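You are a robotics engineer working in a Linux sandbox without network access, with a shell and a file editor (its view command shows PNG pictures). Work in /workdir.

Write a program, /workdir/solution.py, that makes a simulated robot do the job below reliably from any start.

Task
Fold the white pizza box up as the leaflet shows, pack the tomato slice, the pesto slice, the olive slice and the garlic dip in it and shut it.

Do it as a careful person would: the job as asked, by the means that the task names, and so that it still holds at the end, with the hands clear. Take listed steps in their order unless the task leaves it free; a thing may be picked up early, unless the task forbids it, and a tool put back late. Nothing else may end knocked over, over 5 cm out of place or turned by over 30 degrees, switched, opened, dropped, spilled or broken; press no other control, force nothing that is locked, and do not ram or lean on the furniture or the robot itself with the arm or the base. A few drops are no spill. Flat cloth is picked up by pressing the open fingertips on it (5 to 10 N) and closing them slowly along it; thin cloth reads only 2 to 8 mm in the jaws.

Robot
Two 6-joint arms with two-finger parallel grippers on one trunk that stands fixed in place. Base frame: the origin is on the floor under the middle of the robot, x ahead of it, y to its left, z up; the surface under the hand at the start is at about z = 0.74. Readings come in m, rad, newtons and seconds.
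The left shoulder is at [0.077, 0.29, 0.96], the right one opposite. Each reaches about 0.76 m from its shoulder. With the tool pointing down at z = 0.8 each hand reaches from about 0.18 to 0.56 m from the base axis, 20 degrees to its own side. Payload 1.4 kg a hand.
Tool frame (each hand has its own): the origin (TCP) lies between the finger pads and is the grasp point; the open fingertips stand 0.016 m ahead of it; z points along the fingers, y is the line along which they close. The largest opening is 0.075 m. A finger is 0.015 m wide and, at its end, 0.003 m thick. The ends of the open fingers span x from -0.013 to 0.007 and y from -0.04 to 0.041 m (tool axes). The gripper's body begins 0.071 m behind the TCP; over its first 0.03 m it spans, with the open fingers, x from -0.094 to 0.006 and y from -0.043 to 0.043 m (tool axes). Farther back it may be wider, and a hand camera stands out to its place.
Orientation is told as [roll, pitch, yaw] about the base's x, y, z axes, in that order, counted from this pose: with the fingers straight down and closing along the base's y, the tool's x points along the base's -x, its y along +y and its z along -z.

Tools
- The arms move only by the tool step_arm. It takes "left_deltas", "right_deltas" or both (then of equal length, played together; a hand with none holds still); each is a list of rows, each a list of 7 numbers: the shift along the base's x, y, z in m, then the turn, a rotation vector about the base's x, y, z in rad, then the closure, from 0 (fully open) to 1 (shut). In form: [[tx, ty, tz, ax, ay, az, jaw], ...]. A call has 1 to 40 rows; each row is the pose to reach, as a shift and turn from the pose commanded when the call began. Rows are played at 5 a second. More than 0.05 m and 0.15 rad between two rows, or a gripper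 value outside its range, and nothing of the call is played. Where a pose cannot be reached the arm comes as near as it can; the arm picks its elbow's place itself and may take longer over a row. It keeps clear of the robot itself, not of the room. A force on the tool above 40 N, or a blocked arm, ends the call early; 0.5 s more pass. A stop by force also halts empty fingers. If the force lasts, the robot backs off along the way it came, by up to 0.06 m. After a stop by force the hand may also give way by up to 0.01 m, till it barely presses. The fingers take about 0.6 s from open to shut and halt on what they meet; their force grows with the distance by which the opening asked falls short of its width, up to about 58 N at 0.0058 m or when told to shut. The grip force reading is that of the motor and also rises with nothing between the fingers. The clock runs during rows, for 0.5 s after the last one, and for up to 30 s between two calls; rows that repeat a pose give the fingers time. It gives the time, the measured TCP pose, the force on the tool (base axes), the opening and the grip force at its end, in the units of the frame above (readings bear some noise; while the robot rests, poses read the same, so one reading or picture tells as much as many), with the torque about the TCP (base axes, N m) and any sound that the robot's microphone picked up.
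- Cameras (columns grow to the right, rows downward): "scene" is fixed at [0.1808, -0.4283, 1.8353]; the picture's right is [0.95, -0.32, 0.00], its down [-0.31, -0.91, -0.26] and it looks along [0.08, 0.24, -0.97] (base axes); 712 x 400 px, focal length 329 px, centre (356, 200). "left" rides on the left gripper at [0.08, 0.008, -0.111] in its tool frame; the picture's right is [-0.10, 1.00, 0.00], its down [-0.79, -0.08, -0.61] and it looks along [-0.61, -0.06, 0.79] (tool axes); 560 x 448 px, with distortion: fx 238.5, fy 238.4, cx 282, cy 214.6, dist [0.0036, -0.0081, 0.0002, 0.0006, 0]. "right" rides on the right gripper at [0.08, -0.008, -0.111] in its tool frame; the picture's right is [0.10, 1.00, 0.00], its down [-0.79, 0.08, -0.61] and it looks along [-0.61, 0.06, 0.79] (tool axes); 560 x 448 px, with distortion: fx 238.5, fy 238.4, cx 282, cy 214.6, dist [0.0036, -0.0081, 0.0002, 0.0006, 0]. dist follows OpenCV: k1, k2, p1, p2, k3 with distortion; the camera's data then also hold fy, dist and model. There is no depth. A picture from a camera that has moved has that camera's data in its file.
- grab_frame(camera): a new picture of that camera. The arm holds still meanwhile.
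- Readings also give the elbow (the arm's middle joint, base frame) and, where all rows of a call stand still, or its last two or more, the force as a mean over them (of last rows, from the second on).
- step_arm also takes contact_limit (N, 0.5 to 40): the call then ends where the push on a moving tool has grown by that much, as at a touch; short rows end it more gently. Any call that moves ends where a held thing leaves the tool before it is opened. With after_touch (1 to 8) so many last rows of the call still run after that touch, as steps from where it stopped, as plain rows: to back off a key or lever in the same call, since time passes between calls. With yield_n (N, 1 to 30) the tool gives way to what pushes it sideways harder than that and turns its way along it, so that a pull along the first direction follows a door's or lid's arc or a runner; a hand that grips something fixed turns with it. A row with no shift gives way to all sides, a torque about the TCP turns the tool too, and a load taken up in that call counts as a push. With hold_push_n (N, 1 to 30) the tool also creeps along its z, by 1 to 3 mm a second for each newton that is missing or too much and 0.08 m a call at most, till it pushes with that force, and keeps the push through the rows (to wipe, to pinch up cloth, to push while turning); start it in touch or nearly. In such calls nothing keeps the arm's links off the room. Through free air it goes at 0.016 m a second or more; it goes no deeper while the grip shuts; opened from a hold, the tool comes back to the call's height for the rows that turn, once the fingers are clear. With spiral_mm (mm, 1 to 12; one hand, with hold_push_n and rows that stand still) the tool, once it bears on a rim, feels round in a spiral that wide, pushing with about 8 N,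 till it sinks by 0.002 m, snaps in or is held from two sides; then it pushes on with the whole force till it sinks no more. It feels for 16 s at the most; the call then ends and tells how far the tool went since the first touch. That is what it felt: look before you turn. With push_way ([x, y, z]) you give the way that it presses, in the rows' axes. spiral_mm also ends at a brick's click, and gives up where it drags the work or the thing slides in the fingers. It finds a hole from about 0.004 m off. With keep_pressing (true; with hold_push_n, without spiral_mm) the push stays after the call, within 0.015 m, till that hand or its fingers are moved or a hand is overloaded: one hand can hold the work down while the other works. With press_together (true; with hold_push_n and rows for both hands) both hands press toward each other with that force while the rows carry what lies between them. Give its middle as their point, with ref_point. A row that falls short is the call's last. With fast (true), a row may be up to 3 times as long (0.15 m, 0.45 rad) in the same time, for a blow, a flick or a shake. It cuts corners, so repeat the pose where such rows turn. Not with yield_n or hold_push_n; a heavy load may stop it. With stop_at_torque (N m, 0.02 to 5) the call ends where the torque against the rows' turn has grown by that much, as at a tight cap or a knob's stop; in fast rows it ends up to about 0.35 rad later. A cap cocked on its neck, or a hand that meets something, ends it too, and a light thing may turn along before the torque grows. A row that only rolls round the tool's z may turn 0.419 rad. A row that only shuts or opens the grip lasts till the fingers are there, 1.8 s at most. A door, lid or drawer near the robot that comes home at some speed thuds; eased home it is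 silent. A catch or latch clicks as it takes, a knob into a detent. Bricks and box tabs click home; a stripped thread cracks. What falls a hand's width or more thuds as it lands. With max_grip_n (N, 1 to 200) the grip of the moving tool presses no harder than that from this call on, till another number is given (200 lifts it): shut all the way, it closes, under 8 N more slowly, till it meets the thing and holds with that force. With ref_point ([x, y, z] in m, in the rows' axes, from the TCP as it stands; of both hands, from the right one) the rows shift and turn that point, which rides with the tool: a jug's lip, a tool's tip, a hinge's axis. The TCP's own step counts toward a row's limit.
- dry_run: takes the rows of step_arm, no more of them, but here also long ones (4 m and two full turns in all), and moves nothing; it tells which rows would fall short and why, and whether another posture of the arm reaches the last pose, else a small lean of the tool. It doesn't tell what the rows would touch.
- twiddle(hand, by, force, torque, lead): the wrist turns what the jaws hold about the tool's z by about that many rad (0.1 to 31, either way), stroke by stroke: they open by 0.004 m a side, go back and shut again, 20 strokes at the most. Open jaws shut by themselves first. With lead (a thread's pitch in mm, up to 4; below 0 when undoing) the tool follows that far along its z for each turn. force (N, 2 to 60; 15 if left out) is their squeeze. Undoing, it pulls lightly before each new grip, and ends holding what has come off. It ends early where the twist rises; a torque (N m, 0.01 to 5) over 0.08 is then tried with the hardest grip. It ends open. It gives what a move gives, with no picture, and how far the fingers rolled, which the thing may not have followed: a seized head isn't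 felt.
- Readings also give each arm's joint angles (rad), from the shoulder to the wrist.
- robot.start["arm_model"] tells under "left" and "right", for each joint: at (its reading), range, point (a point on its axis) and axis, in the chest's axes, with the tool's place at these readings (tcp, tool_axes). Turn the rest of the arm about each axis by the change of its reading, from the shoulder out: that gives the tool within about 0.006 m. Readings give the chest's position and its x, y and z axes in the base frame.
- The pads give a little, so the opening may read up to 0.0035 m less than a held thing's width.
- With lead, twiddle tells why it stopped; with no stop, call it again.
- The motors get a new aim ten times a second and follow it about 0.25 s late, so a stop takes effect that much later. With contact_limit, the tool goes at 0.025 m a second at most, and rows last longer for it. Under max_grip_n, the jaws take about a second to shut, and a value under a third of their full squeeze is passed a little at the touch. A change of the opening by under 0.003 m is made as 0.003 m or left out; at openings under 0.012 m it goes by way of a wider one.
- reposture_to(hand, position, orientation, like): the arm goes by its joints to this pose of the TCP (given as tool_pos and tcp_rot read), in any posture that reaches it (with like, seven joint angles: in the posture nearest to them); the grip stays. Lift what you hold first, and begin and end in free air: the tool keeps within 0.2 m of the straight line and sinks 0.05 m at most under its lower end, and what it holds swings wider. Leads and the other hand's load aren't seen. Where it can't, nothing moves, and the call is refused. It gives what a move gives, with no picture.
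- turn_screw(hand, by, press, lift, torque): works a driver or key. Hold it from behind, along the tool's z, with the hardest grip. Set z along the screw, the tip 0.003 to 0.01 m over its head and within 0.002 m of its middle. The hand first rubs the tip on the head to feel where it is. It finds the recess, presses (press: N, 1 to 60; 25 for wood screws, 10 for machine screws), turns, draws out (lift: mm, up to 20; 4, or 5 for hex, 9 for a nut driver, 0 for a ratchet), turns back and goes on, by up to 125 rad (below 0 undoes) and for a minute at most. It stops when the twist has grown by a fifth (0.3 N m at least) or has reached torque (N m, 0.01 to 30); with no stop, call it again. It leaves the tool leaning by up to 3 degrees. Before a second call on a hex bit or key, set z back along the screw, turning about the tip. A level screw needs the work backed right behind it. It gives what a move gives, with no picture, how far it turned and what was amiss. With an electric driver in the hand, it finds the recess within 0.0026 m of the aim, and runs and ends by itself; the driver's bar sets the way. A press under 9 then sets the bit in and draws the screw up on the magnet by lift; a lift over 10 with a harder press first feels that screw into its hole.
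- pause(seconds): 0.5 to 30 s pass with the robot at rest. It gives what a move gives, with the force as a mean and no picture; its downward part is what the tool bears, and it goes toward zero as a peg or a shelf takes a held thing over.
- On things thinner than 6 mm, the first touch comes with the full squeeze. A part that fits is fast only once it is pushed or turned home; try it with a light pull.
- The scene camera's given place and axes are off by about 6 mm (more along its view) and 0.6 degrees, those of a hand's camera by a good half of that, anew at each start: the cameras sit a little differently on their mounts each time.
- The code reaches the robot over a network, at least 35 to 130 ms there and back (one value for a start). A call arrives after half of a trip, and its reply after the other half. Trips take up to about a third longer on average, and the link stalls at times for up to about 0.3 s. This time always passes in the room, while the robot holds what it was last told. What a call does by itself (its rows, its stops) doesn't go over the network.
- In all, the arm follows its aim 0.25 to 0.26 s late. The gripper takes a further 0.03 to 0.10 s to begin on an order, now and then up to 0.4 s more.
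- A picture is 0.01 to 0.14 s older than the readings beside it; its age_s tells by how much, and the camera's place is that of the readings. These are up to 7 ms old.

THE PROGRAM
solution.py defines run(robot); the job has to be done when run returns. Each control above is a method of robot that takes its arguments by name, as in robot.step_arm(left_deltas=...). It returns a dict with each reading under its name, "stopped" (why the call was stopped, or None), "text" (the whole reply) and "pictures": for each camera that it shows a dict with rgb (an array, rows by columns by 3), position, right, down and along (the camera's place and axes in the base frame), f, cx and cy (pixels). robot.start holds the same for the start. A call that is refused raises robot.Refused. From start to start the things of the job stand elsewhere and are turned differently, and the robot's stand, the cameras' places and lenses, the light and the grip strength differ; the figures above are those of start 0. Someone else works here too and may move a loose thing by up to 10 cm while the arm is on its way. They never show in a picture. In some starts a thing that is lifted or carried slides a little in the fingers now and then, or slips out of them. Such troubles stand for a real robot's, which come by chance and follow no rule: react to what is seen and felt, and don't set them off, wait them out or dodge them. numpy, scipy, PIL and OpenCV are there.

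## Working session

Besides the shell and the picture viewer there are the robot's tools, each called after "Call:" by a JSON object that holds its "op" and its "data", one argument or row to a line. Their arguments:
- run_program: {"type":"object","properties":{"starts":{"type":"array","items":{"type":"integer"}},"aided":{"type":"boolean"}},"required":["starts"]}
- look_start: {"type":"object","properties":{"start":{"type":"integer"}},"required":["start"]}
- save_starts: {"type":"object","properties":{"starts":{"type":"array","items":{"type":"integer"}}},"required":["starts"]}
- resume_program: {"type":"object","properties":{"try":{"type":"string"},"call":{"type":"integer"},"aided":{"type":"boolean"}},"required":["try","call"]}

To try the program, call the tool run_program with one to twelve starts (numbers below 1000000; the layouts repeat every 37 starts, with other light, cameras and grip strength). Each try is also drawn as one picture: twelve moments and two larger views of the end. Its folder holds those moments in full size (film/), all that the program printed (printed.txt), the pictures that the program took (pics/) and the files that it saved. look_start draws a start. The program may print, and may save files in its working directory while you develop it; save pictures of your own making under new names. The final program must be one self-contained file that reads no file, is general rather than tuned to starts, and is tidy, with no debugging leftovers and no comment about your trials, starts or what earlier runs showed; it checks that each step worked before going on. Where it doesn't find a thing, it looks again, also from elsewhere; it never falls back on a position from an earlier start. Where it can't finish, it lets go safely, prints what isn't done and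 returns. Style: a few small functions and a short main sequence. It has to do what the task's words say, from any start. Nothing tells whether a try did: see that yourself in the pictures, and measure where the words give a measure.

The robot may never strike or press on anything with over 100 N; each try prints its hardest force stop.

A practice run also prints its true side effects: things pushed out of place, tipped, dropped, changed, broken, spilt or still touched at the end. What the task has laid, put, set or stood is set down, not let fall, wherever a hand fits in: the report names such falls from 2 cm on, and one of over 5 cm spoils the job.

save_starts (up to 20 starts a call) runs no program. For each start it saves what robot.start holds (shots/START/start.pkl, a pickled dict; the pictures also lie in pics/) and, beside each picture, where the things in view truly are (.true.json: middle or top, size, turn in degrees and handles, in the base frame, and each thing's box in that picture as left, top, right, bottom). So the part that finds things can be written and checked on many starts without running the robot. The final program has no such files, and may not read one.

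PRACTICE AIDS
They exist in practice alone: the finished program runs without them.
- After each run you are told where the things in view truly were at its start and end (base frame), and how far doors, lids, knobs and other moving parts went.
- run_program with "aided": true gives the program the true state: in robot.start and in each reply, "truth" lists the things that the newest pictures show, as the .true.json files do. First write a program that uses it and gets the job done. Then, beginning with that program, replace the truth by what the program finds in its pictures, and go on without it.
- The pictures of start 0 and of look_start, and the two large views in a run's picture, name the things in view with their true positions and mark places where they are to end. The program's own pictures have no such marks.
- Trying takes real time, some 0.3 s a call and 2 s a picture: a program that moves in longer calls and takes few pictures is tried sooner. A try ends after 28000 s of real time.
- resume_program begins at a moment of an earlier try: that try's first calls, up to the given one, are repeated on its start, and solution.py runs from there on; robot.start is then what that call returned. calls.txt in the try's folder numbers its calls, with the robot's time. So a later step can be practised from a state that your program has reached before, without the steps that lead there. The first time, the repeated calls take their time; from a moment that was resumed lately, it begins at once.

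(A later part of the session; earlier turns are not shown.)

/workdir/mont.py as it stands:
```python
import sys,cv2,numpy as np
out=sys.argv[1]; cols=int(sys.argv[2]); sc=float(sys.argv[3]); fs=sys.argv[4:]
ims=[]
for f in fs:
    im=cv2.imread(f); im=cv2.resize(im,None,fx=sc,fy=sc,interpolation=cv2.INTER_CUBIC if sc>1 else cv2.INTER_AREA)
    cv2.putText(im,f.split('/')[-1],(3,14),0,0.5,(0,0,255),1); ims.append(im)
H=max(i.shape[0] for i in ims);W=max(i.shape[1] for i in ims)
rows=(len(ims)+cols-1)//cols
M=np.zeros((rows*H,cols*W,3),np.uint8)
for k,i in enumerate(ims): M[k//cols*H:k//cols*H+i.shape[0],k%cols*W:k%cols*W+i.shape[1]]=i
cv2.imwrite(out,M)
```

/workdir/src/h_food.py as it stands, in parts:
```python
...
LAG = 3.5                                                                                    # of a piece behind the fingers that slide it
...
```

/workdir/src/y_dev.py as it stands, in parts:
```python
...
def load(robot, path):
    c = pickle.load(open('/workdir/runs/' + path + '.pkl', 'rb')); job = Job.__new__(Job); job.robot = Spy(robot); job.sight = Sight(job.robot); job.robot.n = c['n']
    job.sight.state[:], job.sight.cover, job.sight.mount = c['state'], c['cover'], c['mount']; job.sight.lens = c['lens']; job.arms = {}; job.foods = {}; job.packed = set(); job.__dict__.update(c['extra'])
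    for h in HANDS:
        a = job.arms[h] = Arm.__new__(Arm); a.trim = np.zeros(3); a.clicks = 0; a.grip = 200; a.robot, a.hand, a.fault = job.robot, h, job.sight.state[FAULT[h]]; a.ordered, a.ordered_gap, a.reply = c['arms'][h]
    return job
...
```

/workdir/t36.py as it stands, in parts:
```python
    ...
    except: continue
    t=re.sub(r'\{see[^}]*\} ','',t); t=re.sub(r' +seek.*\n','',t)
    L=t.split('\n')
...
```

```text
truly, at the start (base frame, m): white pizza box middle [0.399, -0.154, 0.741], turned -171.0 degrees; tomato slice middle [0.366, 0.359, 0.749], turned 42.0 degrees; white pizza box inside top [0.399, -0.156, 0.743], turned -171.0 degrees; pesto slice middle [0.314, 0.172, 0.749], turned 22.0 degrees; olive slice middle [0.557, 0.224, 0.749], turned 63.0 degrees; garlic dip middle [0.426, 0.245, 0.751], turned -50.0 degrees; white pizza box right front ear middle [0.263, -0.052, 0.741], turned to -0.0 degrees (shut 90.0, open 0.0); white pizza box wall top middle [0.375, -0.003, 0.741], turned to -0.0 degrees (shut 90.0, open 0.0); white pizza box front wall middle [0.38, -0.032, 0.741], turned to -0.0 degrees (shut 90.0, open 0.0); white pizza box inner wall middle [0.371, 0.026, 0.741], turned to -0.0 degrees (shut 90.0, open 0.0); white pizza box right side middle [0.282, -0.173, 0.741], turned to 0.0 degrees (shut 90.0, open 0.0); white pizza box left front ear middle [0.497, -0.015, 0.741], turned to -0.0 degrees (shut 90.0, open 0.0); white pizza box right back ear middle [0.302, -0.294, 0.741], turned to 0.0 degrees (shut 90.0, open 0.0); white pizza box left side middle [0.516, -0.136, 0.741], turned to 0.0 degrees (shut 90.0, open 0.0); white pizza box back wall middle [0.418, -0.276, 0.741], turned to -0.0 degrees (shut 90.0, open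 0.0); white pizza box left back ear middle [0.535, -0.257, 0.741], turned to 0.0 degrees (shut 90.0, open 0.0)
truly, at the end (base frame, m): white pizza box middle [0.38, -0.091, 0.741], turned -177.0 degrees; tomato slice middle [0.439, -0.114, 0.752], turned 2.0 degrees; white pizza box inside top [0.38, -0.093, 0.743], turned -177.0 degrees; pesto slice middle [0.331, -0.119, 0.752], turned 2.0 degrees; olive slice middle [0.38, -0.069, 0.752], turned 2.0 degrees; garlic dip middle [0.384, -0.16, 0.754], turned -76.0 degrees; white pizza box right back ear middle [0.322, -0.187, 0.768], turned to 90.0 degrees (shut 90.0, open 0.0); white pizza box back wall middle [0.385, -0.187, 0.768], turned to 90.4 degrees (shut 90.0, open 0.0); white pizza box left back ear middle [0.447, -0.181, 0.768], turned to 90.0 degrees (shut 90.0, open 0.0); white pizza box right lid wing middle [0.293, -0.097, 0.77], turned to 88.9 degrees (shut 90.0, open 0.0); white pizza box right side middle [0.289, -0.095, 0.768], turned to 89.5 degrees (shut 90.0, open 0.0); white pizza box lid middle [0.381, -0.096, 0.791], turned to 91.6 degrees (shut 90.0, open 0.0); white pizza box wall top middle [0.376, 0.002, 0.795], turned to 88.4 degrees (shut 90.0, open 0.0); white pizza box right front ear middle [0.314, -0.001, 0.768], turned to 89.6 degrees (shut 90.0, open 0.0); white pizza box front wall middle [0.376, 0.006, 0.768], turned to 89.5 degrees (shut 90.0, open 0.0); white pizza box inner wall middle [0.376, -0.001, 0.769], turned to 90.8 degrees (shut 90.0, open 0.0)
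truly, parts that move: white pizza box right front ear turns from 90 (shut) to 0 (open) degrees: -0 at the start, -27.8 to 148.2 on the way, 89.6 at the end; white pizza box wall top turns from 90 (shut) to 0 (open) degrees: -0 at the start, -0.1 to 90.5 on the way, 88.4 at the end; white pizza box front wall turns from 90 (shut) to 0 (open) degrees: -0 at the start, -0.1 to 90.6 on the way, 89.5 at the end; white pizza box inner wall turns from 90 (shut) to 0 (open) degrees: -0 at the start, -0.1 to 130.9 on the way, 90.8 at the end; white pizza box right side turns from 90 (shut) to 0 (open) degrees: 0 at the start, 0 to 148.2 on the way, 89.5 at the end; white pizza box left front ear turns from 90 (shut) to 0 (open) degrees: -0 at the start, -27 to 151.1 on the way, 89.6 at the end; white pizza box right back ear turns from 90 (shut) to 0 (open) degrees: 0 at the start, -28.2 to 152.8 on the way, 90 at the end; white pizza box left side turns from 90 (shut) to 0 (open) degrees: 0 at the start, 0 to 147.6 on the way, 89.5 at the end
===================================================================================================================================================================================================================================================================================================================================================================================================================================================================================================================================================================================================================================================================================================================================================================================================================================================================================================================================================================================================================================================================================================================================================================================================================================================================================================================================================================================================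================================================================================================================================================================================================================================================================================================================================================================================================================================================================================================================================================================================================================================================================================================================================================================================================================================================================================================================================================================================================================================================================================================================================================================================================

start 2008: the program ran to its end; ended at 1434 s after 544 calls; force stops 1, the hardest at 40 N; side effects: none; picture: runs/110_start2008/film.png
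truly, at the start (base frame, m): white pizza box middle [0.449, -0.251, 0.741], turned 169.0 degrees; tomato slice middle [0.435, 0.062, 0.749], turned 157.0 degrees; white pizza box inside top [0.448, -0.252, 0.743], turned 169.0 degrees; pesto slice middle [0.339, 0.167, 0.749], turned 177.0 degrees; olive slice middle [0.532, 0.21, 0.749], turned 94.0 degrees; garlic dip middle [0.247, -0.073, 0.751], turned -59.0 degrees; white pizza box right side middle [0.333, -0.228, 0.741], turned to 0.0 degrees (shut 90.0, open 0.0); white pizza box right front ear middle [0.357, -0.108, 0.741], turned to -0.0 degrees (shut 90.0, open 0.0); white pizza box front wall middle [0.473, -0.13, 0.741], turned to -0.0 degrees (shut 90.0, open 0.0); white pizza box right back ear middle [0.309, -0.348, 0.741], turned to 0.0 degrees (shut 90.0, open 0.0); white pizza box back wall middle [0.425, -0.372, 0.741], turned to -0.0 degrees (shut 90.0, open 0.0); white pizza box wall top middle [0.478, -0.1, 0.741], turned to -0.0 degrees (shut 90.0, open 0.0); white pizza box inner wall middle [0.484, -0.072, 0.741], turned to -0.0 degrees (shut 90.0, open 0.0); white pizza box left side middle [0.565, -0.273, 0.741], turned to 0.0 degrees (shut 90.0, open 0.0); white pizza box left front ear middle [0.588, -0.153, 0.741], turned to -0.0 degrees (shut 90.0, open 0.0); white pizza box left back ear middle [0.541, -0.394, 0.741], turned to 0.0 degrees (shut 90.0, open 0.0)
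truly, at the end (base frame, m): white pizza box middle [0.395, -0.096, 0.741], turned -176.0 degrees; tomato slice middle [0.567, 0.243, 0.749], turned -168.0 degrees; white pizza box inside top [0.396, -0.097, 0.743], turned -176.0 degrees; pesto slice middle [0.412, 0.248, 0.749], turned -168.0 degrees; olive slice middle [0.491, 0.242, 0.749], turned 12.0 degrees; garlic dip middle [0.238, -0.068, 0.751], turned -67.0 degrees; white pizza box right lid wing middle [0.324, -0.33, 0.811], turned to 92.2 degrees (shut 90.0, open 0.0); white pizza box lid flap middle [0.416, -0.411, 0.842], turned to 78.2 degrees (shut 90.0, open 0.0); white pizza box lid middle [0.41, -0.328, 0.79], turned to -1.7 degrees (shut 90.0, open 0.0); white pizza box left lid wing middle [0.498, -0.319, 0.811], turned to 88.0 degrees (shut 90.0, open 0.0); white pizza box right back ear middle [0.339, -0.192, 0.769], turned to 91.9 degrees (shut 90.0, open 0.0); white pizza box back wall middle [0.403, -0.217, 0.751], turned to 20.6 degrees (shut 90.0, open 0.0); white pizza box left back ear middle [0.464, -0.185, 0.768], turned to 89.1 degrees (shut 90.0, open 0.0); white pizza box right side middle [0.304, -0.101, 0.768], turned to 89.0 degrees (shut 90.0, open 0.0); white pizza box wall top middle [0.389, -0.002, 0.795], turned to 86.6 degrees (shut 90.0, open 0.0); white pizza box front wall middle [0.389, 0.001, 0.768], turned to 89.5 degrees (shut 90.0, open 0.0)
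truly, parts that move: white pizza box right side turns from 90 (shut) to 0 (open) degrees: 0 at the start, 0 to 140.6 on the way, 89 at the end; white pizza box right front ear turns from 90 (shut) to 0 (open) degrees: -0 at the start, -9.3 to 147.3 on the way, 89.6 at the end; white pizza box front wall turns from 90 (shut) to 0 (open) degrees: -0 at the start, -0.1 to 90.6 on the way, 89.5 at the end; white pizza box right back ear turns from 90 (shut) to 0 (open) degrees: 0 at the start, -9.6 to 155.4 on the way, 91.9 at the end; white pizza box back wall turns from 90 (shut) to 0 (open) degrees: -0 at the start, -0.3 to 20.6 on the way, 20.6 at the end; white pizza box wall top turns from 90 (shut) to 0 (open) degrees: -0 at the start, -0.1 to 88.2 on the way, 86.6 at the end; white pizza box inner wall turns from 90 (shut) to 0 (open) degrees: -0 at the start, -0.1 to 125.1 on the way, 92.6 at the end; white pizza box left side turns from 90 (shut) to 0 (open) degrees: 0 at the start, 0 to 147.1 on the way, 89.2 at the end
==========================================================================================================================================================================================================================================================================================================================================================================================================================================================================================================================================================================================================================================================================================================================================================================================================================================================================================================================================================================================================================================================================================================================================================================================================================================================================================================================================================================================================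=========================================================================================================================================================================================================================================================================================================================================================================================================================================================================================================================================================================================================================================================================================================================================================================================================================================================================================================================================================================================================================================================================================================================================================================================

start 2009: the program ran to its end; ended at 1653 s after 646 calls; force stops 0; side effects: none; picture: runs/110_start2009/film.png
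truly, at the start (base frame, m): white pizza box middle [0.489, -0.209, 0.741], turned -178.0 degrees; tomato slice middle [0.404, 0.312, 0.749], turned 76.0 degrees; white pizza box inside top [0.489, -0.211, 0.743], turned -178.0 degrees; pesto slice middle [0.407, 0.156, 0.749], turned -32.0 degrees; olive slice middle [0.286, -0.09, 0.749], turned -174.0 degrees; garlic dip middle [0.585, 0.104, 0.751], turned -164.0 degrees; white pizza box right side middle [0.371, -0.214, 0.741], turned to 0.0 degrees (shut 90.0, open 0.0); white pizza box right front ear middle [0.366, -0.092, 0.741], turned to -0.0 degrees (shut 90.0, open 0.0); white pizza box right back ear middle [0.376, -0.337, 0.741], turned to 0.0 degrees (shut 90.0, open 0.0); white pizza box front wall middle [0.484, -0.086, 0.741], turned to -0.0 degrees (shut 90.0, open 0.0); white pizza box wall top middle [0.483, -0.056, 0.741], turned to -0.0 degrees (shut 90.0, open 0.0); white pizza box back wall middle [0.494, -0.333, 0.741], turned to -0.0 degrees (shut 90.0, open 0.0); white pizza box inner wall middle [0.482, -0.027, 0.741], turned to -0.0 degrees (shut 90.0, open 0.0); white pizza box left side middle [0.607, -0.205, 0.741], turned to 0.0 degrees (shut 90.0, open 0.0); white pizza box right lid wing middle [0.391, -0.458, 0.741], turned to 0.0 degrees (shut 90.0, open 0.0); white pizza box left front ear middle [0.602, -0.082, 0.741], turned to -0.0 degrees (shut 90.0, open 0.0)
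truly, at the end (base frame, m): white pizza box middle [0.399, -0.086, 0.741], turned -178.0 degrees; tomato slice middle [0.456, -0.11, 0.752], turned 2.0 degrees; white pizza box inside top [0.399, -0.088, 0.743], turned -178.0 degrees; pesto slice middle [0.346, -0.114, 0.752], turned 2.0 degrees; olive slice middle [0.398, -0.066, 0.752], turned -178.0 degrees; garlic dip middle [0.402, -0.155, 0.754], turned 150.0 degrees; white pizza box right back ear middle [0.34, -0.182, 0.768], turned to 89.8 degrees (shut 90.0, open 0.0); white pizza box back wall middle [0.402, -0.183, 0.768], turned to 90.3 degrees (shut 90.0, open 0.0); white pizza box left back ear middle [0.465, -0.177, 0.768], turned to 89.8 degrees (shut 90.0, open 0.0); white pizza box right lid wing middle [0.311, -0.092, 0.77], turned to 88.1 degrees (shut 90.0, open 0.0); white pizza box right side middle [0.307, -0.09, 0.768], turned to 89.5 degrees (shut 90.0, open 0.0); white pizza box lid middle [0.399, -0.091, 0.791], turned to 91.8 degrees (shut 90.0, open 0.0); white pizza box wall top middle [0.395, 0.007, 0.795], turned to 88.3 degrees (shut 90.0, open 0.0); white pizza box right front ear middle [0.333, 0.005, 0.768], turned to 89.6 degrees (shut 90.0, open 0.0); white pizza box front wall middle [0.395, 0.01, 0.768], turned to 89.5 degrees (shut 90.0, open 0.0); white pizza box inner wall middle [0.395, 0.003, 0.769], turned to 90.9 degrees (shut 90.0, open 0.0)
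truly, parts that move: white pizza box right side turns from 90 (shut) to 0 (open) degrees: 0 at the start, 0 to 146.1 on the way, 89.5 at the end; white pizza box right front ear turns from 90 (shut) to 0 (open) degrees: -0 at the start, -22.8 to 146.9 on the way, 89.6 at the end; white pizza box right back ear turns from 90 (shut) to 0 (open) degrees: 0 at the start, -23.1 to 153 on the way, 89.8 at the end; white pizza box front wall turns from 90 (shut) to 0 (open) degrees: -0 at the start, -0.1 to 90.5 on the way, 89.5 at the end; white pizza box wall top turns from 90 (shut) to 0 (open) degrees: -0 at the start, -0.1 to 90.2 on the way, 88.3 at the end; white pizza box back wall turns from 90 (shut) to 0 (open) degrees: -0 at the start, -0.2 to 90.3 on the way, 90.3 at the end; white pizza box inner wall turns from 90 (shut) to 0 (open) degrees: -0 at the start, -0.1 to 124.1 on the way, 90.9 at the end; white pizza box left side turns from 90 (shut) to 0 (open) degrees: 0 at the start, 0 to 143.3 on the way, 89.5 at the end
========================================================================================================================================================================================================================================================================================================================================================================================================================================================================================================================================================================================================================================================================================================================================================================================================================================================================================================================================================================================================================================================================================================================================================================================================================================================================================================================================================================================================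===========================================================================================================================================================================================================================================================================================================================================================================================================================================================================================================================================================================================================================================================================================================================================================================================================================================================================================================================================================================================================================================================================================================================================================================================

start 2012: the program ran to its end; ended at 1768 s after 710 calls; force stops 1, the hardest at 40 N; side effects: none; picture: runs/110_start2012/film.png
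truly, at the start (base frame, m): white pizza box middle [0.434, -0.385, 0.741], turned 175.0 degrees; tomato slice middle [0.358, 0.06, 0.749], turned -32.0 degrees; white pizza box inside top [0.433, -0.386, 0.743], turned 175.0 degrees; pesto slice middle [0.589, -0.084, 0.749], turned -131.0 degrees; olive slice middle [0.629, 0.153, 0.749], turned -18.0 degrees; garlic dip middle [0.379, -0.059, 0.751], turned 125.0 degrees; white pizza box right front ear middle [0.328, -0.252, 0.741], turned to -0.0 degrees (shut 90.0, open 0.0); white pizza box right side middle [0.316, -0.374, 0.741], turned to 0.0 degrees (shut 90.0, open 0.0); white pizza box front wall middle [0.445, -0.262, 0.741], turned to -0.0 degrees (shut 90.0, open 0.0); white pizza box wall top middle [0.448, -0.232, 0.741], turned to -0.0 degrees (shut 90.0, open 0.0); white pizza box inner wall middle [0.451, -0.203, 0.741], turned to -0.0 degrees (shut 90.0, open 0.0); white pizza box right back ear middle [0.304, -0.496, 0.741], turned to 0.0 degrees (shut 90.0, open 0.0); white pizza box back wall middle [0.422, -0.507, 0.741], turned to -0.0 degrees (shut 90.0, open 0.0); white pizza box left front ear middle [0.563, -0.274, 0.741], turned to -0.0 degrees (shut 90.0, open 0.0); white pizza box left side middle [0.551, -0.396, 0.741], turned to 0.0 degrees (shut 90.0, open 0.0); white pizza box left back ear middle [0.539, -0.518, 0.741], turned to 0.0 degrees (shut 90.0, open 0.0)
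truly, at the end (base frame, m): white pizza box middle [0.373, -0.092, 0.741], turned -179.0 degrees; tomato slice middle [0.428, -0.114, 0.752], turned 1.0 degrees; white pizza box inside top [0.373, -0.094, 0.743], turned -179.0 degrees; pesto slice middle [0.318, -0.121, 0.752], turned -179.0 degrees; olive slice middle [0.374, -0.07, 0.752], turned -179.0 degrees; garlic dip middle [0.376, -0.161, 0.754], turned 81.0 degrees; white pizza box right back ear middle [0.313, -0.187, 0.768], turned to 90.2 degrees (shut 90.0, open 0.0); white pizza box back wall middle [0.376, -0.19, 0.768], turned to 87.6 degrees (shut 90.0, open 0.0); white pizza box left back ear middle [0.438, -0.183, 0.768], turned to 90.1 degrees (shut 90.0, open 0.0); white pizza box right lid wing middle [0.287, -0.097, 0.776], turned to 91.7 degrees (shut 90.0, open 0.0); white pizza box lid middle [0.373, -0.099, 0.796], turned to 91.1 degrees (shut 90.0, open 0.0); white pizza box right side middle [0.281, -0.094, 0.768], turned to 89.5 degrees (shut 90.0, open 0.0); white pizza box wall top middle [0.371, 0.002, 0.795], turned to 87.7 degrees (shut 90.0, open 0.0); white pizza box right front ear middle [0.308, 0.0, 0.768], turned to 89.6 degrees (shut 90.0, open 0.0); white pizza box front wall middle [0.371, 0.005, 0.768], turned to 89.5 degrees (shut 90.0, open 0.0); white pizza box inner wall middle [0.371, -0.002, 0.769], turned to 91.5 degrees (shut 90.0, open 0.0)
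truly, parts that move: white pizza box right front ear turns from 90 (shut) to 0 (open) degrees: -0 at the start, -14.3 to 144.6 on the way, 89.6 at the end; white pizza box right side turns from 90 (shut) to 0 (open) degrees: 0 at the start, 0 to 142.9 on the way, 89.5 at the end; white pizza box front wall turns from 90 (shut) to 0 (open) degrees: -0 at the start, -0.1 to 90.6 on the way, 89.5 at the end; white pizza box wall top turns from 90 (shut) to 0 (open) degrees: -0 at the start, -0 to 89.1 on the way, 87.7 at the end; white pizza box inner wall turns from 90 (shut) to 0 (open) degrees: -0 at the start, -0 to 125 on the way, 91.5 at the end; white pizza box right back ear turns from 90 (shut) to 0 (open) degrees: 0 at the start, -14.6 to 154 on the way, 90.2 at the end; white pizza box back wall turns from 90 (shut) to 0 (open) degrees: -0 at the start, -0.4 to 87.6 on the way, 87.6 at the end; white pizza box left front ear turns from 90 (shut) to 0 (open) degrees: -0 at the start, -13.4 to 150.5 on the way, 89.6 at the end
====================================================================================================================================================================================================================================================================================================================================================================================================================================================================================================================================================================================================================================================================================================================================================================================================================================================================================================================================================================================================================================================================================================================================================================================================================================================================================================================================================================================================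===============================================================================================================================================================================================================================================================================================================================================================================================================================================================================================================================================================================================================================================================================================================================================================================================================================================================================================================================================================================================================================================================================================================================================================================================

start 2013: the program ran to its end; ended at 1608 s after 648 calls; force stops 2, the hardest at 40 N; side effects: none; picture: runs/110_start2013/film.png
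truly, at the start (base frame, m): white pizza box middle [0.393, -0.274, 0.741], turned -162.0 degrees; tomato slice middle [0.282, 0.219, 0.749], turned -92.0 degrees; white pizza box inside top [0.394, -0.276, 0.743], turned -162.0 degrees; pesto slice middle [0.266, 0.038, 0.749], turned -163.0 degrees; olive slice middle [0.47, 0.021, 0.749], turned -68.0 degrees; garlic dip middle [0.397, 0.125, 0.751], turned 91.0 degrees; white pizza box right front ear middle [0.244, -0.193, 0.741], turned to 0.0 degrees (shut 90.0, open 0.0); white pizza box front wall middle [0.356, -0.157, 0.741], turned to 0.0 degrees (shut 90.0, open 0.0); white pizza box wall top middle [0.347, -0.128, 0.742], turned to -0.0 degrees (shut 90.0, open 0.0); white pizza box inner wall middle [0.338, -0.1, 0.742], turned to 0.0 degrees (shut 90.0, open 0.0); white pizza box right side middle [0.28, -0.31, 0.741], turned to 0.0 degrees (shut 90.0, open 0.0); white pizza box left front ear middle [0.469, -0.122, 0.742], turned to -0.0 degrees (shut 90.0, open 0.0); white pizza box left side middle [0.506, -0.239, 0.741], turned to 0.0 degrees (shut 90.0, open 0.0); white pizza box right back ear middle [0.318, -0.427, 0.741], turned to 0.0 degrees (shut 90.0, open 0.0); white pizza box back wall middle [0.43, -0.392, 0.741], turned to 0.0 degrees (shut 90.0, open 0.0); white pizza box left back ear middle [0.543, -0.355, 0.741], turned to 0.0 degrees (shut 90.0, open 0.0)
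truly, at the end (base frame, m): white pizza box middle [0.396, -0.094, 0.741], turned -180.0 degrees; tomato slice middle [0.451, -0.12, 0.752], turned -179.0 degrees; white pizza box inside top [0.396, -0.096, 0.743], turned -180.0 degrees; pesto slice middle [0.343, -0.121, 0.752], turned 180.0 degrees; olive slice middle [0.398, -0.075, 0.752], turned -180.0 degrees; garlic dip middle [0.398, -0.162, 0.754], turned 47.0 degrees; white pizza box right back ear middle [0.334, -0.187, 0.768], turned to 89.8 degrees (shut 90.0, open 0.0); white pizza box back wall middle [0.397, -0.19, 0.768], turned to 90.3 degrees (shut 90.0, open 0.0); white pizza box left back ear middle [0.459, -0.187, 0.768], turned to 90.3 degrees (shut 90.0, open 0.0); white pizza box right lid wing middle [0.31, -0.096, 0.77], turned to 91.1 degrees (shut 90.0, open 0.0); white pizza box lid middle [0.396, -0.099, 0.791], turned to 91.8 degrees (shut 90.0, open 0.0); white pizza box right side middle [0.305, -0.094, 0.768], turned to 89.5 degrees (shut 90.0, open 0.0); white pizza box wall top middle [0.396, 0.0, 0.795], turned to 87.7 degrees (shut 90.0, open 0.0); white pizza box right front ear middle [0.334, -0.001, 0.768], turned to 89.6 degrees (shut 90.0, open 0.0); white pizza box front wall middle [0.396, 0.003, 0.768], turned to 89.5 degrees (shut 90.0, open 0.0); white pizza box inner wall middle [0.396, -0.004, 0.769], turned to 91.5 degrees (shut 90.0, open 0.0)
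truly, parts that move: white pizza box right front ear turns from 90 (shut) to 0 (open) degrees: 0 at the start, -26.2 to 141.9 on the way, 89.6 at the end; white pizza box front wall turns from 90 (shut) to 0 (open) degrees: 0 at the start, -0.2 to 90.5 on the way, 89.5 at the end; white pizza box wall top turns from 90 (shut) to 0 (open) degrees: -0 at the start, -0 to 89.4 on the way, 87.7 at the end; white pizza box inner wall turns from 90 (shut) to 0 (open) degrees: 0 at the start, 0 to 119.5 on the way, 91.5 at the end; white pizza box right side turns from 90 (shut) to 0 (open) degrees: 0 at the start, 0 to 147.4 on the way, 89.5 at the end; white pizza box left front ear turns from 90 (shut) to 0 (open) degrees: -0 at the start, -9.3 to 151.5 on the way, 89.6 at the end; white pizza box left side turns from 90 (shut) to 0 (open) degrees: 0 at the start, 0 to 140.6 on the way, 89.5 at the end; white pizza box right back ear turns from 90 (shut) to 0 (open) degrees: 0 at the start, -26.6 to 148.8 on the way, 89.8 at the end
========================================================================================================================================================================================================================================================================================================================================================================================================================================================================================================================================================================================================================================================================================================================================================================================================================================================================================================================================================================================================================================================================================================================================================================================================================================================================================================================================================================================================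===========================================================================================================================================================================================================================================================================================================================================================================================================================================================================================================================================================================================================================================================================================================================================================================================================================================================================================================================================================================================================================================================================================================================================================================================

start 2016: the program ran to its end; ended at 1554 s after 634 calls; force stops 2, the hardest at 40 N; side effects: none; picture: runs/110_start2016/film.png
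truly, at the start (base frame, m): white pizza box middle [0.377, -0.317, 0.741], turned -161.0 degrees; tomato slice middle [0.291, 0.06, 0.749], turned -95.0 degrees; white pizza box inside top [0.377, -0.318, 0.743], turned -161.0 degrees; pesto slice middle [0.245, 0.135, 0.749], turned -89.0 degrees; olive slice middle [0.355, 0.252, 0.749], turned -110.0 degrees; garlic dip middle [0.491, -0.005, 0.751], turned -28.0 degrees; white pizza box front wall middle [0.337, -0.2, 0.741], turned to -0.0 degrees (shut 90.0, open 0.0); white pizza box wall top middle [0.328, -0.171, 0.741], turned to -0.0 degrees (shut 90.0, open 0.0); white pizza box right front ear middle [0.226, -0.238, 0.741], turned to -0.0 degrees (shut 90.0, open 0.0); white pizza box right side middle [0.264, -0.354, 0.741], turned to 0.0 degrees (shut 90.0, open 0.0); white pizza box inner wall middle [0.319, -0.144, 0.741], turned to -0.0 degrees (shut 90.0, open 0.0); white pizza box left front ear middle [0.449, -0.163, 0.741], turned to -0.0 degrees (shut 90.0, open 0.0); white pizza box left side middle [0.489, -0.279, 0.741], turned to 0.0 degrees (shut 90.0, open 0.0); white pizza box back wall middle [0.416, -0.434, 0.741], turned to -0.0 degrees (shut 90.0, open 0.0); white pizza box right back ear middle [0.304, -0.47, 0.741], turned to 0.0 degrees (shut 90.0, open 0.0); white pizza box left back ear middle [0.527, -0.395, 0.741], turned to 0.0 degrees (shut 90.0, open 0.0)
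truly, at the end (base frame, m): white pizza box middle [0.383, -0.087, 0.741], turned -178.0 degrees; tomato slice middle [0.439, -0.113, 0.752], turned -177.0 degrees; white pizza box inside top [0.383, -0.089, 0.743], turned -178.0 degrees; pesto slice middle [0.33, -0.114, 0.752], turned -177.0 degrees; olive slice middle [0.382, -0.064, 0.752], turned -177.0 degrees; garlic dip middle [0.387, -0.156, 0.754], turned -73.0 degrees; white pizza box right back ear middle [0.324, -0.183, 0.768], turned to 90.0 degrees (shut 90.0, open 0.0); white pizza box back wall middle [0.386, -0.184, 0.768], turned to 90.4 degrees (shut 90.0, open 0.0); white pizza box left back ear middle [0.448, -0.178, 0.768], turned to 90.0 degrees (shut 90.0, open 0.0); white pizza box right lid wing middle [0.295, -0.092, 0.77], turned to 88.0 degrees (shut 90.0, open 0.0); white pizza box right side middle [0.291, -0.091, 0.768], turned to 89.5 degrees (shut 90.0, open 0.0); white pizza box lid middle [0.383, -0.092, 0.791], turned to 91.6 degrees (shut 90.0, open 0.0); white pizza box wall top middle [0.379, 0.006, 0.795], turned to 88.3 degrees (shut 90.0, open 0.0); white pizza box right front ear middle [0.317, 0.004, 0.768], turned to 89.6 degrees (shut 90.0, open 0.0); white pizza box front wall middle [0.379, 0.009, 0.768], turned to 89.5 degrees (shut 90.0, open 0.0); white pizza box inner wall middle [0.379, 0.002, 0.769], turned to 91.0 degrees (shut 90.0, open 0.0)
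truly, parts that move: white pizza box front wall turns from 90 (shut) to 0 (open) degrees: -0 at the start, -0.1 to 90.5 on the way, 89.5 at the end; white pizza box wall top turns from 90 (shut) to 0 (open) degrees: -0 at the start, -0.1 to 90.3 on the way, 88.3 at the end; white pizza box right front ear turns from 90 (shut) to 0 (open) degrees: -0 at the start, -12.8 to 147.4 on the way, 89.6 at the end; white pizza box right side turns from 90 (shut) to 0 (open) degrees: 0 at the start, 0 to 140.8 on the way, 89.5 at the end; white pizza box inner wall turns from 90 (shut) to 0 (open) degrees: -0 at the start, -0.1 to 121.6 on the way, 91 at the end; white pizza box left front ear turns from 90 (shut) to 0 (open) degrees: -0 at the start, -7 to 150.6 on the way, 89.6 at the end; white pizza box left side turns from 90 (shut) to 0 (open) degrees: 0 at the start, 0 to 139.5 on the way, 89.5 at the end; white pizza box back wall turns from 90 (shut) to 0 (open) degrees: -0 at the start, -0.5 to 90.4 on the way, 90.4 at the end
==========================================================================================================================================================================================================================================================================================================================================================================================================================================================================================================================================================================================================================================================================================================================================================================================================================================================================================================================================================================================================================================================================================================================================================================================================================================================================================================================================================================================================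=========================================================================================================================================================================================================================================================================================================================================================================================================================================================================================================================================================================================================================================================================================================================================================================================================================================================================================================================================================================================================================================================================================================================================================================================

start 2017: the program ran to its end; ended at 1506 s after 574 calls; force stops 1, the hardest at 40 N; side effects: none; picture: runs/110_start2017/film.png
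truly, at the start (base frame, m): white pizza box middle [0.459, -0.08, 0.741], turned 156.0 degrees; tomato slice middle [0.55, 0.249, 0.749], turned 10.0 degrees; white pizza box inside top [0.458, -0.081, 0.743], turned 156.0 degrees; pesto slice middle [0.442, 0.277, 0.749], turned 25.0 degrees; olive slice middle [0.696, 0.218, 0.749], turned -58.0 degrees; garlic dip middle [0.402, 0.161, 0.751], turned 90.0 degrees; white pizza box right side middle [0.351, -0.031, 0.741], turned to 0.0 degrees (shut 90.0, open 0.0); white pizza box right back ear middle [0.301, -0.143, 0.741], turned to 0.0 degrees (shut 90.0, open 0.0); white pizza box right front ear middle [0.402, 0.081, 0.741], turned to -0.0 degrees (shut 90.0, open 0.0); white pizza box back wall middle [0.409, -0.192, 0.741], turned to -0.0 degrees (shut 90.0, open 0.0); white pizza box right lid wing middle [0.26, -0.259, 0.741], turned to 0.0 degrees (shut 90.0, open 0.0); white pizza box inner wall middle [0.534, 0.087, 0.741], turned to -0.0 degrees (shut 90.0, open 0.0); white pizza box wall top middle [0.522, 0.06, 0.741], turned to -0.0 degrees (shut 90.0, open 0.0); white pizza box front wall middle [0.51, 0.033, 0.741], turned to -0.0 degrees (shut 90.0, open 0.0); white pizza box lid middle [0.36, -0.3, 0.741], turned to 0.0 degrees (shut 90.0, open 0.0); white pizza box left side middle [0.567, -0.128, 0.741], turned to 0.0 degrees (shut 90.0, open 0.0)
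truly, at the end (base frame, m): white pizza box middle [0.376, -0.091, 0.741], turned -179.0 degrees; tomato slice middle [0.431, -0.118, 0.752], turned 1.0 degrees; white pizza box inside top [0.376, -0.093, 0.743], turned -179.0 degrees; pesto slice middle [0.321, -0.12, 0.752], turned 2.0 degrees; olive slice middle [0.376, -0.071, 0.752], turned -179.0 degrees; garlic dip middle [0.377, -0.159, 0.754], turned 37.0 degrees; white pizza box right back ear middle [0.315, -0.185, 0.768], turned to 89.9 degrees (shut 90.0, open 0.0); white pizza box back wall middle [0.378, -0.188, 0.768], turned to 90.4 degrees (shut 90.0, open 0.0); white pizza box left back ear middle [0.44, -0.183, 0.768], turned to 90.2 degrees (shut 90.0, open 0.0); white pizza box right lid wing middle [0.289, -0.094, 0.77], turned to 88.3 degrees (shut 90.0, open 0.0); white pizza box lid middle [0.376, -0.096, 0.791], turned to 91.7 degrees (shut 90.0, open 0.0); white pizza box right side middle [0.285, -0.092, 0.768], turned to 89.5 degrees (shut 90.0, open 0.0); white pizza box wall top middle [0.375, 0.002, 0.795], turned to 88.3 degrees (shut 90.0, open 0.0); white pizza box right front ear middle [0.313, 0.001, 0.768], turned to 89.6 degrees (shut 90.0, open 0.0); white pizza box front wall middle [0.375, 0.006, 0.768], turned to 89.5 degrees (shut 90.0, open 0.0); white pizza box inner wall middle [0.375, -0.001, 0.769], turned to 90.9 degrees (shut 90.0, open 0.0)
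truly, parts that move: white pizza box right side turns from 90 (shut) to 0 (open) degrees: 0 at the start, 0 to 147.1 on the way, 89.5 at the end; white pizza box right back ear turns from 90 (shut) to 0 (open) degrees: 0 at the start, -25.7 to 152.1 on the way, 89.9 at the end; white pizza box right front ear turns from 90 (shut) to 0 (open) degrees: -0 at the start, -25.4 to 146 on the way, 89.6 at the end; white pizza box back wall turns from 90 (shut) to 0 (open) degrees: -0 at the start, -0.1 to 90.4 on the way, 90.4 at the end; white pizza box right lid wing turns from 90 (shut) to 0 (open) degrees: 0 at the start, 0 to 148.6 on the way, 88.3 at the end; white pizza box inner wall turns from 90 (shut) to 0 (open) degrees: -0 at the start, -0.1 to 124.1 on the way, 90.9 at the end; white pizza box wall top turns from 90 (shut) to 0 (open) degrees: -0 at the start, -0.1 to 90.3 on the way, 88.3 at the end; white pizza box front wall turns from 90 (shut) to 0 (open) degrees: -0 at the start, -0.2 to 90.5 on the way, 89.5 at the end
===================================================================================================================================================================================================================================================================================================================================================================================================================================================================================================================================================================================================================================================================================================================================================================================================================================================================================================================================================================================================================================================================================================================================================================================================================================================================================================================================================================================================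================================================================================================================================================================================================================================================================================================================================================================================================================================================================================================================================================================================================================================================================================================================================================================================================================================================================================================================================================================================================================================================================================================================================================================================================
```

```bash
cd /workdir
f=runs/110_start2008/printed.txt; sed -E 's/\{see[^}]*\} //g' $f | sed -n '1,/== clear_table/p' | cut -c1-330; echo ...; sed -E 's/\{see[^}]*\} //g' $f | sed -n '/== raise_lid/,$p' | cut -c1-300; grep -c MISHAP runs/110_*/printed.txt; grep -h MISHAP runs/110_*/printed.txt | sed 's/.*MISHAP/MISHAP/' | cut -c1-120; grep -h "clicks" runs/110_*/printed.txt | sed 's/.*clicks/clicks/' | cut -c1-70
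```

```text
pes 0.28 moved [ 0.6 -3. ] err [-12.5   2. ] pes 0.29 moved [-0.8  0.3] err [-13.3   2.3] (15, 0, 0) gap 41.4/5.3
down 41.4/5.1 oli 0.22 moved [0.5 1.8] err [-14.8   8.2] oli 0.15 moved [-0.6  2.3] err [-15.4  10.5] (15, 0, 0) gap 42.8/4.4
down 42.8/2.7 tom 0.23 moved [ 2.  -0.5] err [-9.2  4.2] tom 0.23 moved [-0.2  0.8] err [-9.4  5. ] (15, 0, 0) gap 41.4/5.4
down 41.4/4.8 == clear_table call 74 t 176
...
== raise_lid call 507 t 1290
gar -0.04 moved [-67.3  60.5] err [-40.7 434.3] slid [ 54.3 -44.2   0. ] [  51.1 -441.7 -157. ] | g12/0 F1,-1,-1 box395,-96,4 
gar 0.09 moved [-35.7  59.1] err [-11.  518.2] slid [ 39.8 -57.6   0. ] [  11.  -518.2  113. ] | g11/0 F0,0,-1 box395,-96,4 
slid [ 27.7 -64.3   0. ] [  64.3 -792.3   53. ] | g12/0 F0,1,-1 box395,-96,4 
MISHAP the left arm does not reach [171. 985. 820.] | g75/0 F0,0,0 box395,-96,4 
MISHAP the left arm does not reach [171. 985. 820.] | g75/0 F0,0,1 box395,-96,4 
MISHAP the left arm does not reach [171. 985. 820.] | g75/0 F1,1,1 box395,-96,4 
MISHAP the left arm does not reach [171. 985. 820.]
============================================================================================================================================================================================================================================================================================================
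runs/110_start2000/printed.txt:0
runs/110_start2001/printed.txt:0
runs/110_start2002/printed.txt:0
runs/110_start2004/printed.txt:0
runs/110_start2005/printed.txt:1
runs/110_start2006/printed.txt:0
runs/110_start2008/printed.txt:4
runs/110_start2009/printed.txt:0
runs/110_start2012/printed.txt:1
runs/110_start2013/printed.txt:0
runs/110_start2016/printed.txt:0
runs/110_start2017/printed.txt:0
MISHAP the box has been moved | g75/0 F0,1,0 box373,-92,1 
MISHAP the left arm does not reach [171. 985. 820.] | g75/0 F0,0,0 box395,-96,4 
MISHAP the left arm does not reach [171. 985. 820.] | g75/0 F0,0,1 box395,-96,4 
MISHAP the left arm does not reach [171. 985. 820.] | g75/0 F1,1,1 box395,-96,4 
MISHAP the left arm does not reach [171. 985. 820.]
MISHAP the right arm does not reach [ 320. -365.  787.] | g15/1 F-1,0,3 box392,-376,-5 
clicks 2 | 90 90 91 g27/0 F-1,0,27 box405,-89,3 
clicks 2 | 90 90 91 g27/0 F0,-1,28 box394,-94,1 
clicks 2 | 90 84 96 g27/0 F0,0,29 box388,-92,1 
clicks 2 | 90 90 90 g27/0 F0,0,29 box387,-91,2 
clicks 2 | 90 88 92 g27/0 F0,-1,27 box375,-99,2 
clicks 2 | 90 90 90 g27/0 F-1,0,28 box380,-96,1 
clicks 2 | 90 88 92 g27/0 F0,1,29 box387,-101,1 
clicks 2 | 90 90 90 g27/0 F0,0,28 box402,-88,2 
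clicks 2 | 90 89 91 g27/0 F2,1,28 box375,-97,0 
clicks 2 | 90 89 91 g27/0 F1,1,27 box396,-99,1 
clicks 2 | 90 90 90 g27/0 F1,-1,30 box382,-90,3 
clicks 2 | 90 90 90 g27/0 F0,0,30 box381,-98,2 
```

```bash
cd /workdir && sed -n '38,123p' src/d_find.py; ls runs/110_start2008/pics/*.png | sed -n '17,32p' | xargs -n1 basename | tr '\n' ' '; echo; ls runs/110_start2008/pics/*.png | tail -24 | xargs -n1 basename | tr '\n' ' '; python3 -c "
import pickle; c=pickle.load(open('runs/110_start2008/ck_clear_table.pkl','rb')); print(c['extra'])"
```

```text
DIP = "garlic dip"
SLICES = {"tomato slice": (23, 60), "pesto slice": (-95, -38), "olive slice": (-36, -8)}     # hues, from the wood's
FOODS = [*SLICES, DIP]
HEIGHT = dict(zip(FOODS, (18, 18, 18, 22)))
CELL = 1.5                                                                                   # of the top views of food


def outline(name, grown=0):
    """Corners of a piece of food; a slice lies along its own y axis."""
    if name == DIP:
        return (25.5 + grown) * np.c_[cos(np.arange(0, 360, 15)), sin(np.arange(0, 360, 15))]
    return np.array(whole([(25 + grown, 57.5 + grown), (25 + grown, -57.5 - grown)]))


def colours(rgb):
    """Hue (0 is yellow, 90 red) and saturation."""
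    red, green, blue = np.moveaxis(np.log(rgb + 4), -1, 0)
    return np.degrees(np.arctan2(red - green, green - blue)), np.hypot(red - green, green - blue)


def ramp(values, middle, width):
    return np.clip((values - middle) / width + 0.5, 0, 1)


def best_match(scores, yaws):
    """Score, place in the top view and yaw at which scores(yaw) is highest."""
    found = []
    for yaw in yaws:
        score = scores(yaw)
        i, j = np.add(np.unravel_index(score[1:-1, 1:-1].argmax(), np.subtract(score.shape, 2)), 1)
        found.append((score[i, j], (i + peak(*score[i - 1:i + 2, j])) * CELL, (j + peak(*score[i, j - 1:j + 2])) * CELL, yaw))
    return max(found)


def band_mean(look, inside, outside, yaw):
    """The mean of a top view over the band between two outlines, set at each of its places."""
    weights = cv2.GaussianBlur(np.subtract(*(stencil([shape], yaw, 55, CELL) for shape in (outside, inside))), (0, 0), 1)
    return cv2.filter2D(np.float32(look), -1, weights / weights.sum(), borderType=cv2.BORDER_CONSTANT)


def match_dip(view, shown):
    """Finds the dip by the print on its lid: a green ring, a green word and a red one."""
    red, green, _ = np.moveaxis(np.log(view + 4), -1, 0)
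    look = np.pad(np.dstack([red - green, green / 3]), ((16, 16), (16, 16), (0, 0)))
    grid = np.mgrid[-16:17, -16:17] * CELL
    white = band_mean((colours(view)[1] < 0.35) & shown, outline(DIP, -25), outline(DIP, -2), 0)

    def scores(yaw):
        u, v = np.tensordot(turn(Z, yaw)[:2, :2], grid, 1)
        greens = np.exp(-(np.hypot(u, v) - 21.7) ** 2 / 4) + ramp(-abs(u), -16, 3) * ramp(-abs(v + 5), -3, 4)
        reds = 1.3 * ramp(-abs(u), -9.5, 3) * ramp(-abs(v - 6.5), -4, 4)
        lid = np.float32(np.dstack([reds - 0.4 * greens, -(reds + 0.7 * greens) / 3]))
        match = cv2.matchTemplate(look, lid, cv2.TM_CCOEFF_NORMED, mask=np.float32(np.hypot(u, v) < 23.5))
        return np.nan_to_num(match, posinf=0) * (abs(match) < 1) * ramp(white, 0.55, 0.3)
    return best_match(scores, range(0, 360, 15))


def match_slice(name, view, shown, wood, eye):
    """Finds a slice by the hue of its sauce; the eye's place is counted from the top view's corner."""
    hue, rich = colours(view)
    look = ramp(hue - wood, SLICES[name][0], 8) * (1 - ramp(hue - wood, SLICES[name][1], 6))
    look = np.float32(look * ramp(rich, 0.25, 0.12) * ramp(view.max(2), 50, 20) * shown)
    if name == "olive slice":
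        rim, sink = -1, HEIGHT[name] / eye[2]            # its sides may look like its top
    else:
        rim, sink = -2.5, 0                              # the sauce has a crust round it, and cheese on it
        look = cv2.morphologyEx(look, cv2.MORPH_CLOSE, np.uint8(stencil([outline(DIP, -15)], 0, 8, CELL)))

    def scores(yaw, below=0, sink=0):
        around = [cv2.convexHull(np.float32([*top, *(top + (below - top) * sink)]))[:, 0]
                  for top in (outline(name, rim + 1), outline(name, rim + 9))]
        return band_mean(look, outline(name, rim - 12), outline(name, rim), yaw) - band_mean(look, *around, yaw)

    _, x, y, yaw = best_match(scores, range(0, 180, 6))
    below = (eye[:2] - (x, y)) @ turn(Z, yaw)[:2, :2]
    return best_match(lambda yaw: scores(yaw, below, sink), yaw + np.arange(-5, 6))


def find_food(name, shot, eye, axes, middle, reach, level=0):
    """How well (up to 1) a piece of food is matched within reach of middle, and its place (x, y, yaw)."""
    corner = np.subtract(middle[:2], reach + 70)
    view, shown = top_view(shot, eye, axes, corner, (int(2 * (reach + 70) / CELL),) * 2, CELL, TABLE + level + HEIGHT[name])
    hues, richness = colours(shot["smooth"][::4, ::4])
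    wood = np.median(np.r_[hues[(richness > 0.3) & (abs(hues - 35) < 11)], 35])
    score, x, y, yaw = match_dip(view, shown) if name == DIP else match_slice(name, view, shown, wood, eye - (*corner, TABLE + level))
    return score, np.r_[corner + (x, y), yaw]
037_left.png 041_left.png 044_left.png 047_left.png 050_left.png 053_left.png 055_left.png 059_left.png 067_left.png 070_left.png 073_left.png 081_left.png 084_left.png 087_left.png 097_right.png 104_right.png 
515_right.png 517_right.png 519_right.png 529_right.png 531_right.png 533_right.png 542_right.png 545_right.png 548_left.png 553_right.png 561_right.png 563_right.png 567_left.png 570_left.png 575_left.png 577_left.png 581_left.png 585_left.png 589_right.png 591_right.png 594_right.png 596_right.png 599_right.png 601_right.png {'foods': {'tomato slice': array([556., 252.,  12.]), 'pesto slice': array([400., 252.,  12.]), 'olive slice': array([478., 252.,  12.]), 'garlic dip': array([264.63749952, 305.73837209,  90.        ])}, 'packed': set()}
```

```bash
cd /workdir && P=runs/110_start2008/pics && python3 mont.py v/m.png 3 0.8 $P/041_left.png $P/044_left.png $P/047_left.png $P/567_left.png $P/570_left.png $P/575_left.png $P/577_left.png $P/581_left.png $P/585_left.png
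```

```text
(no output)
```

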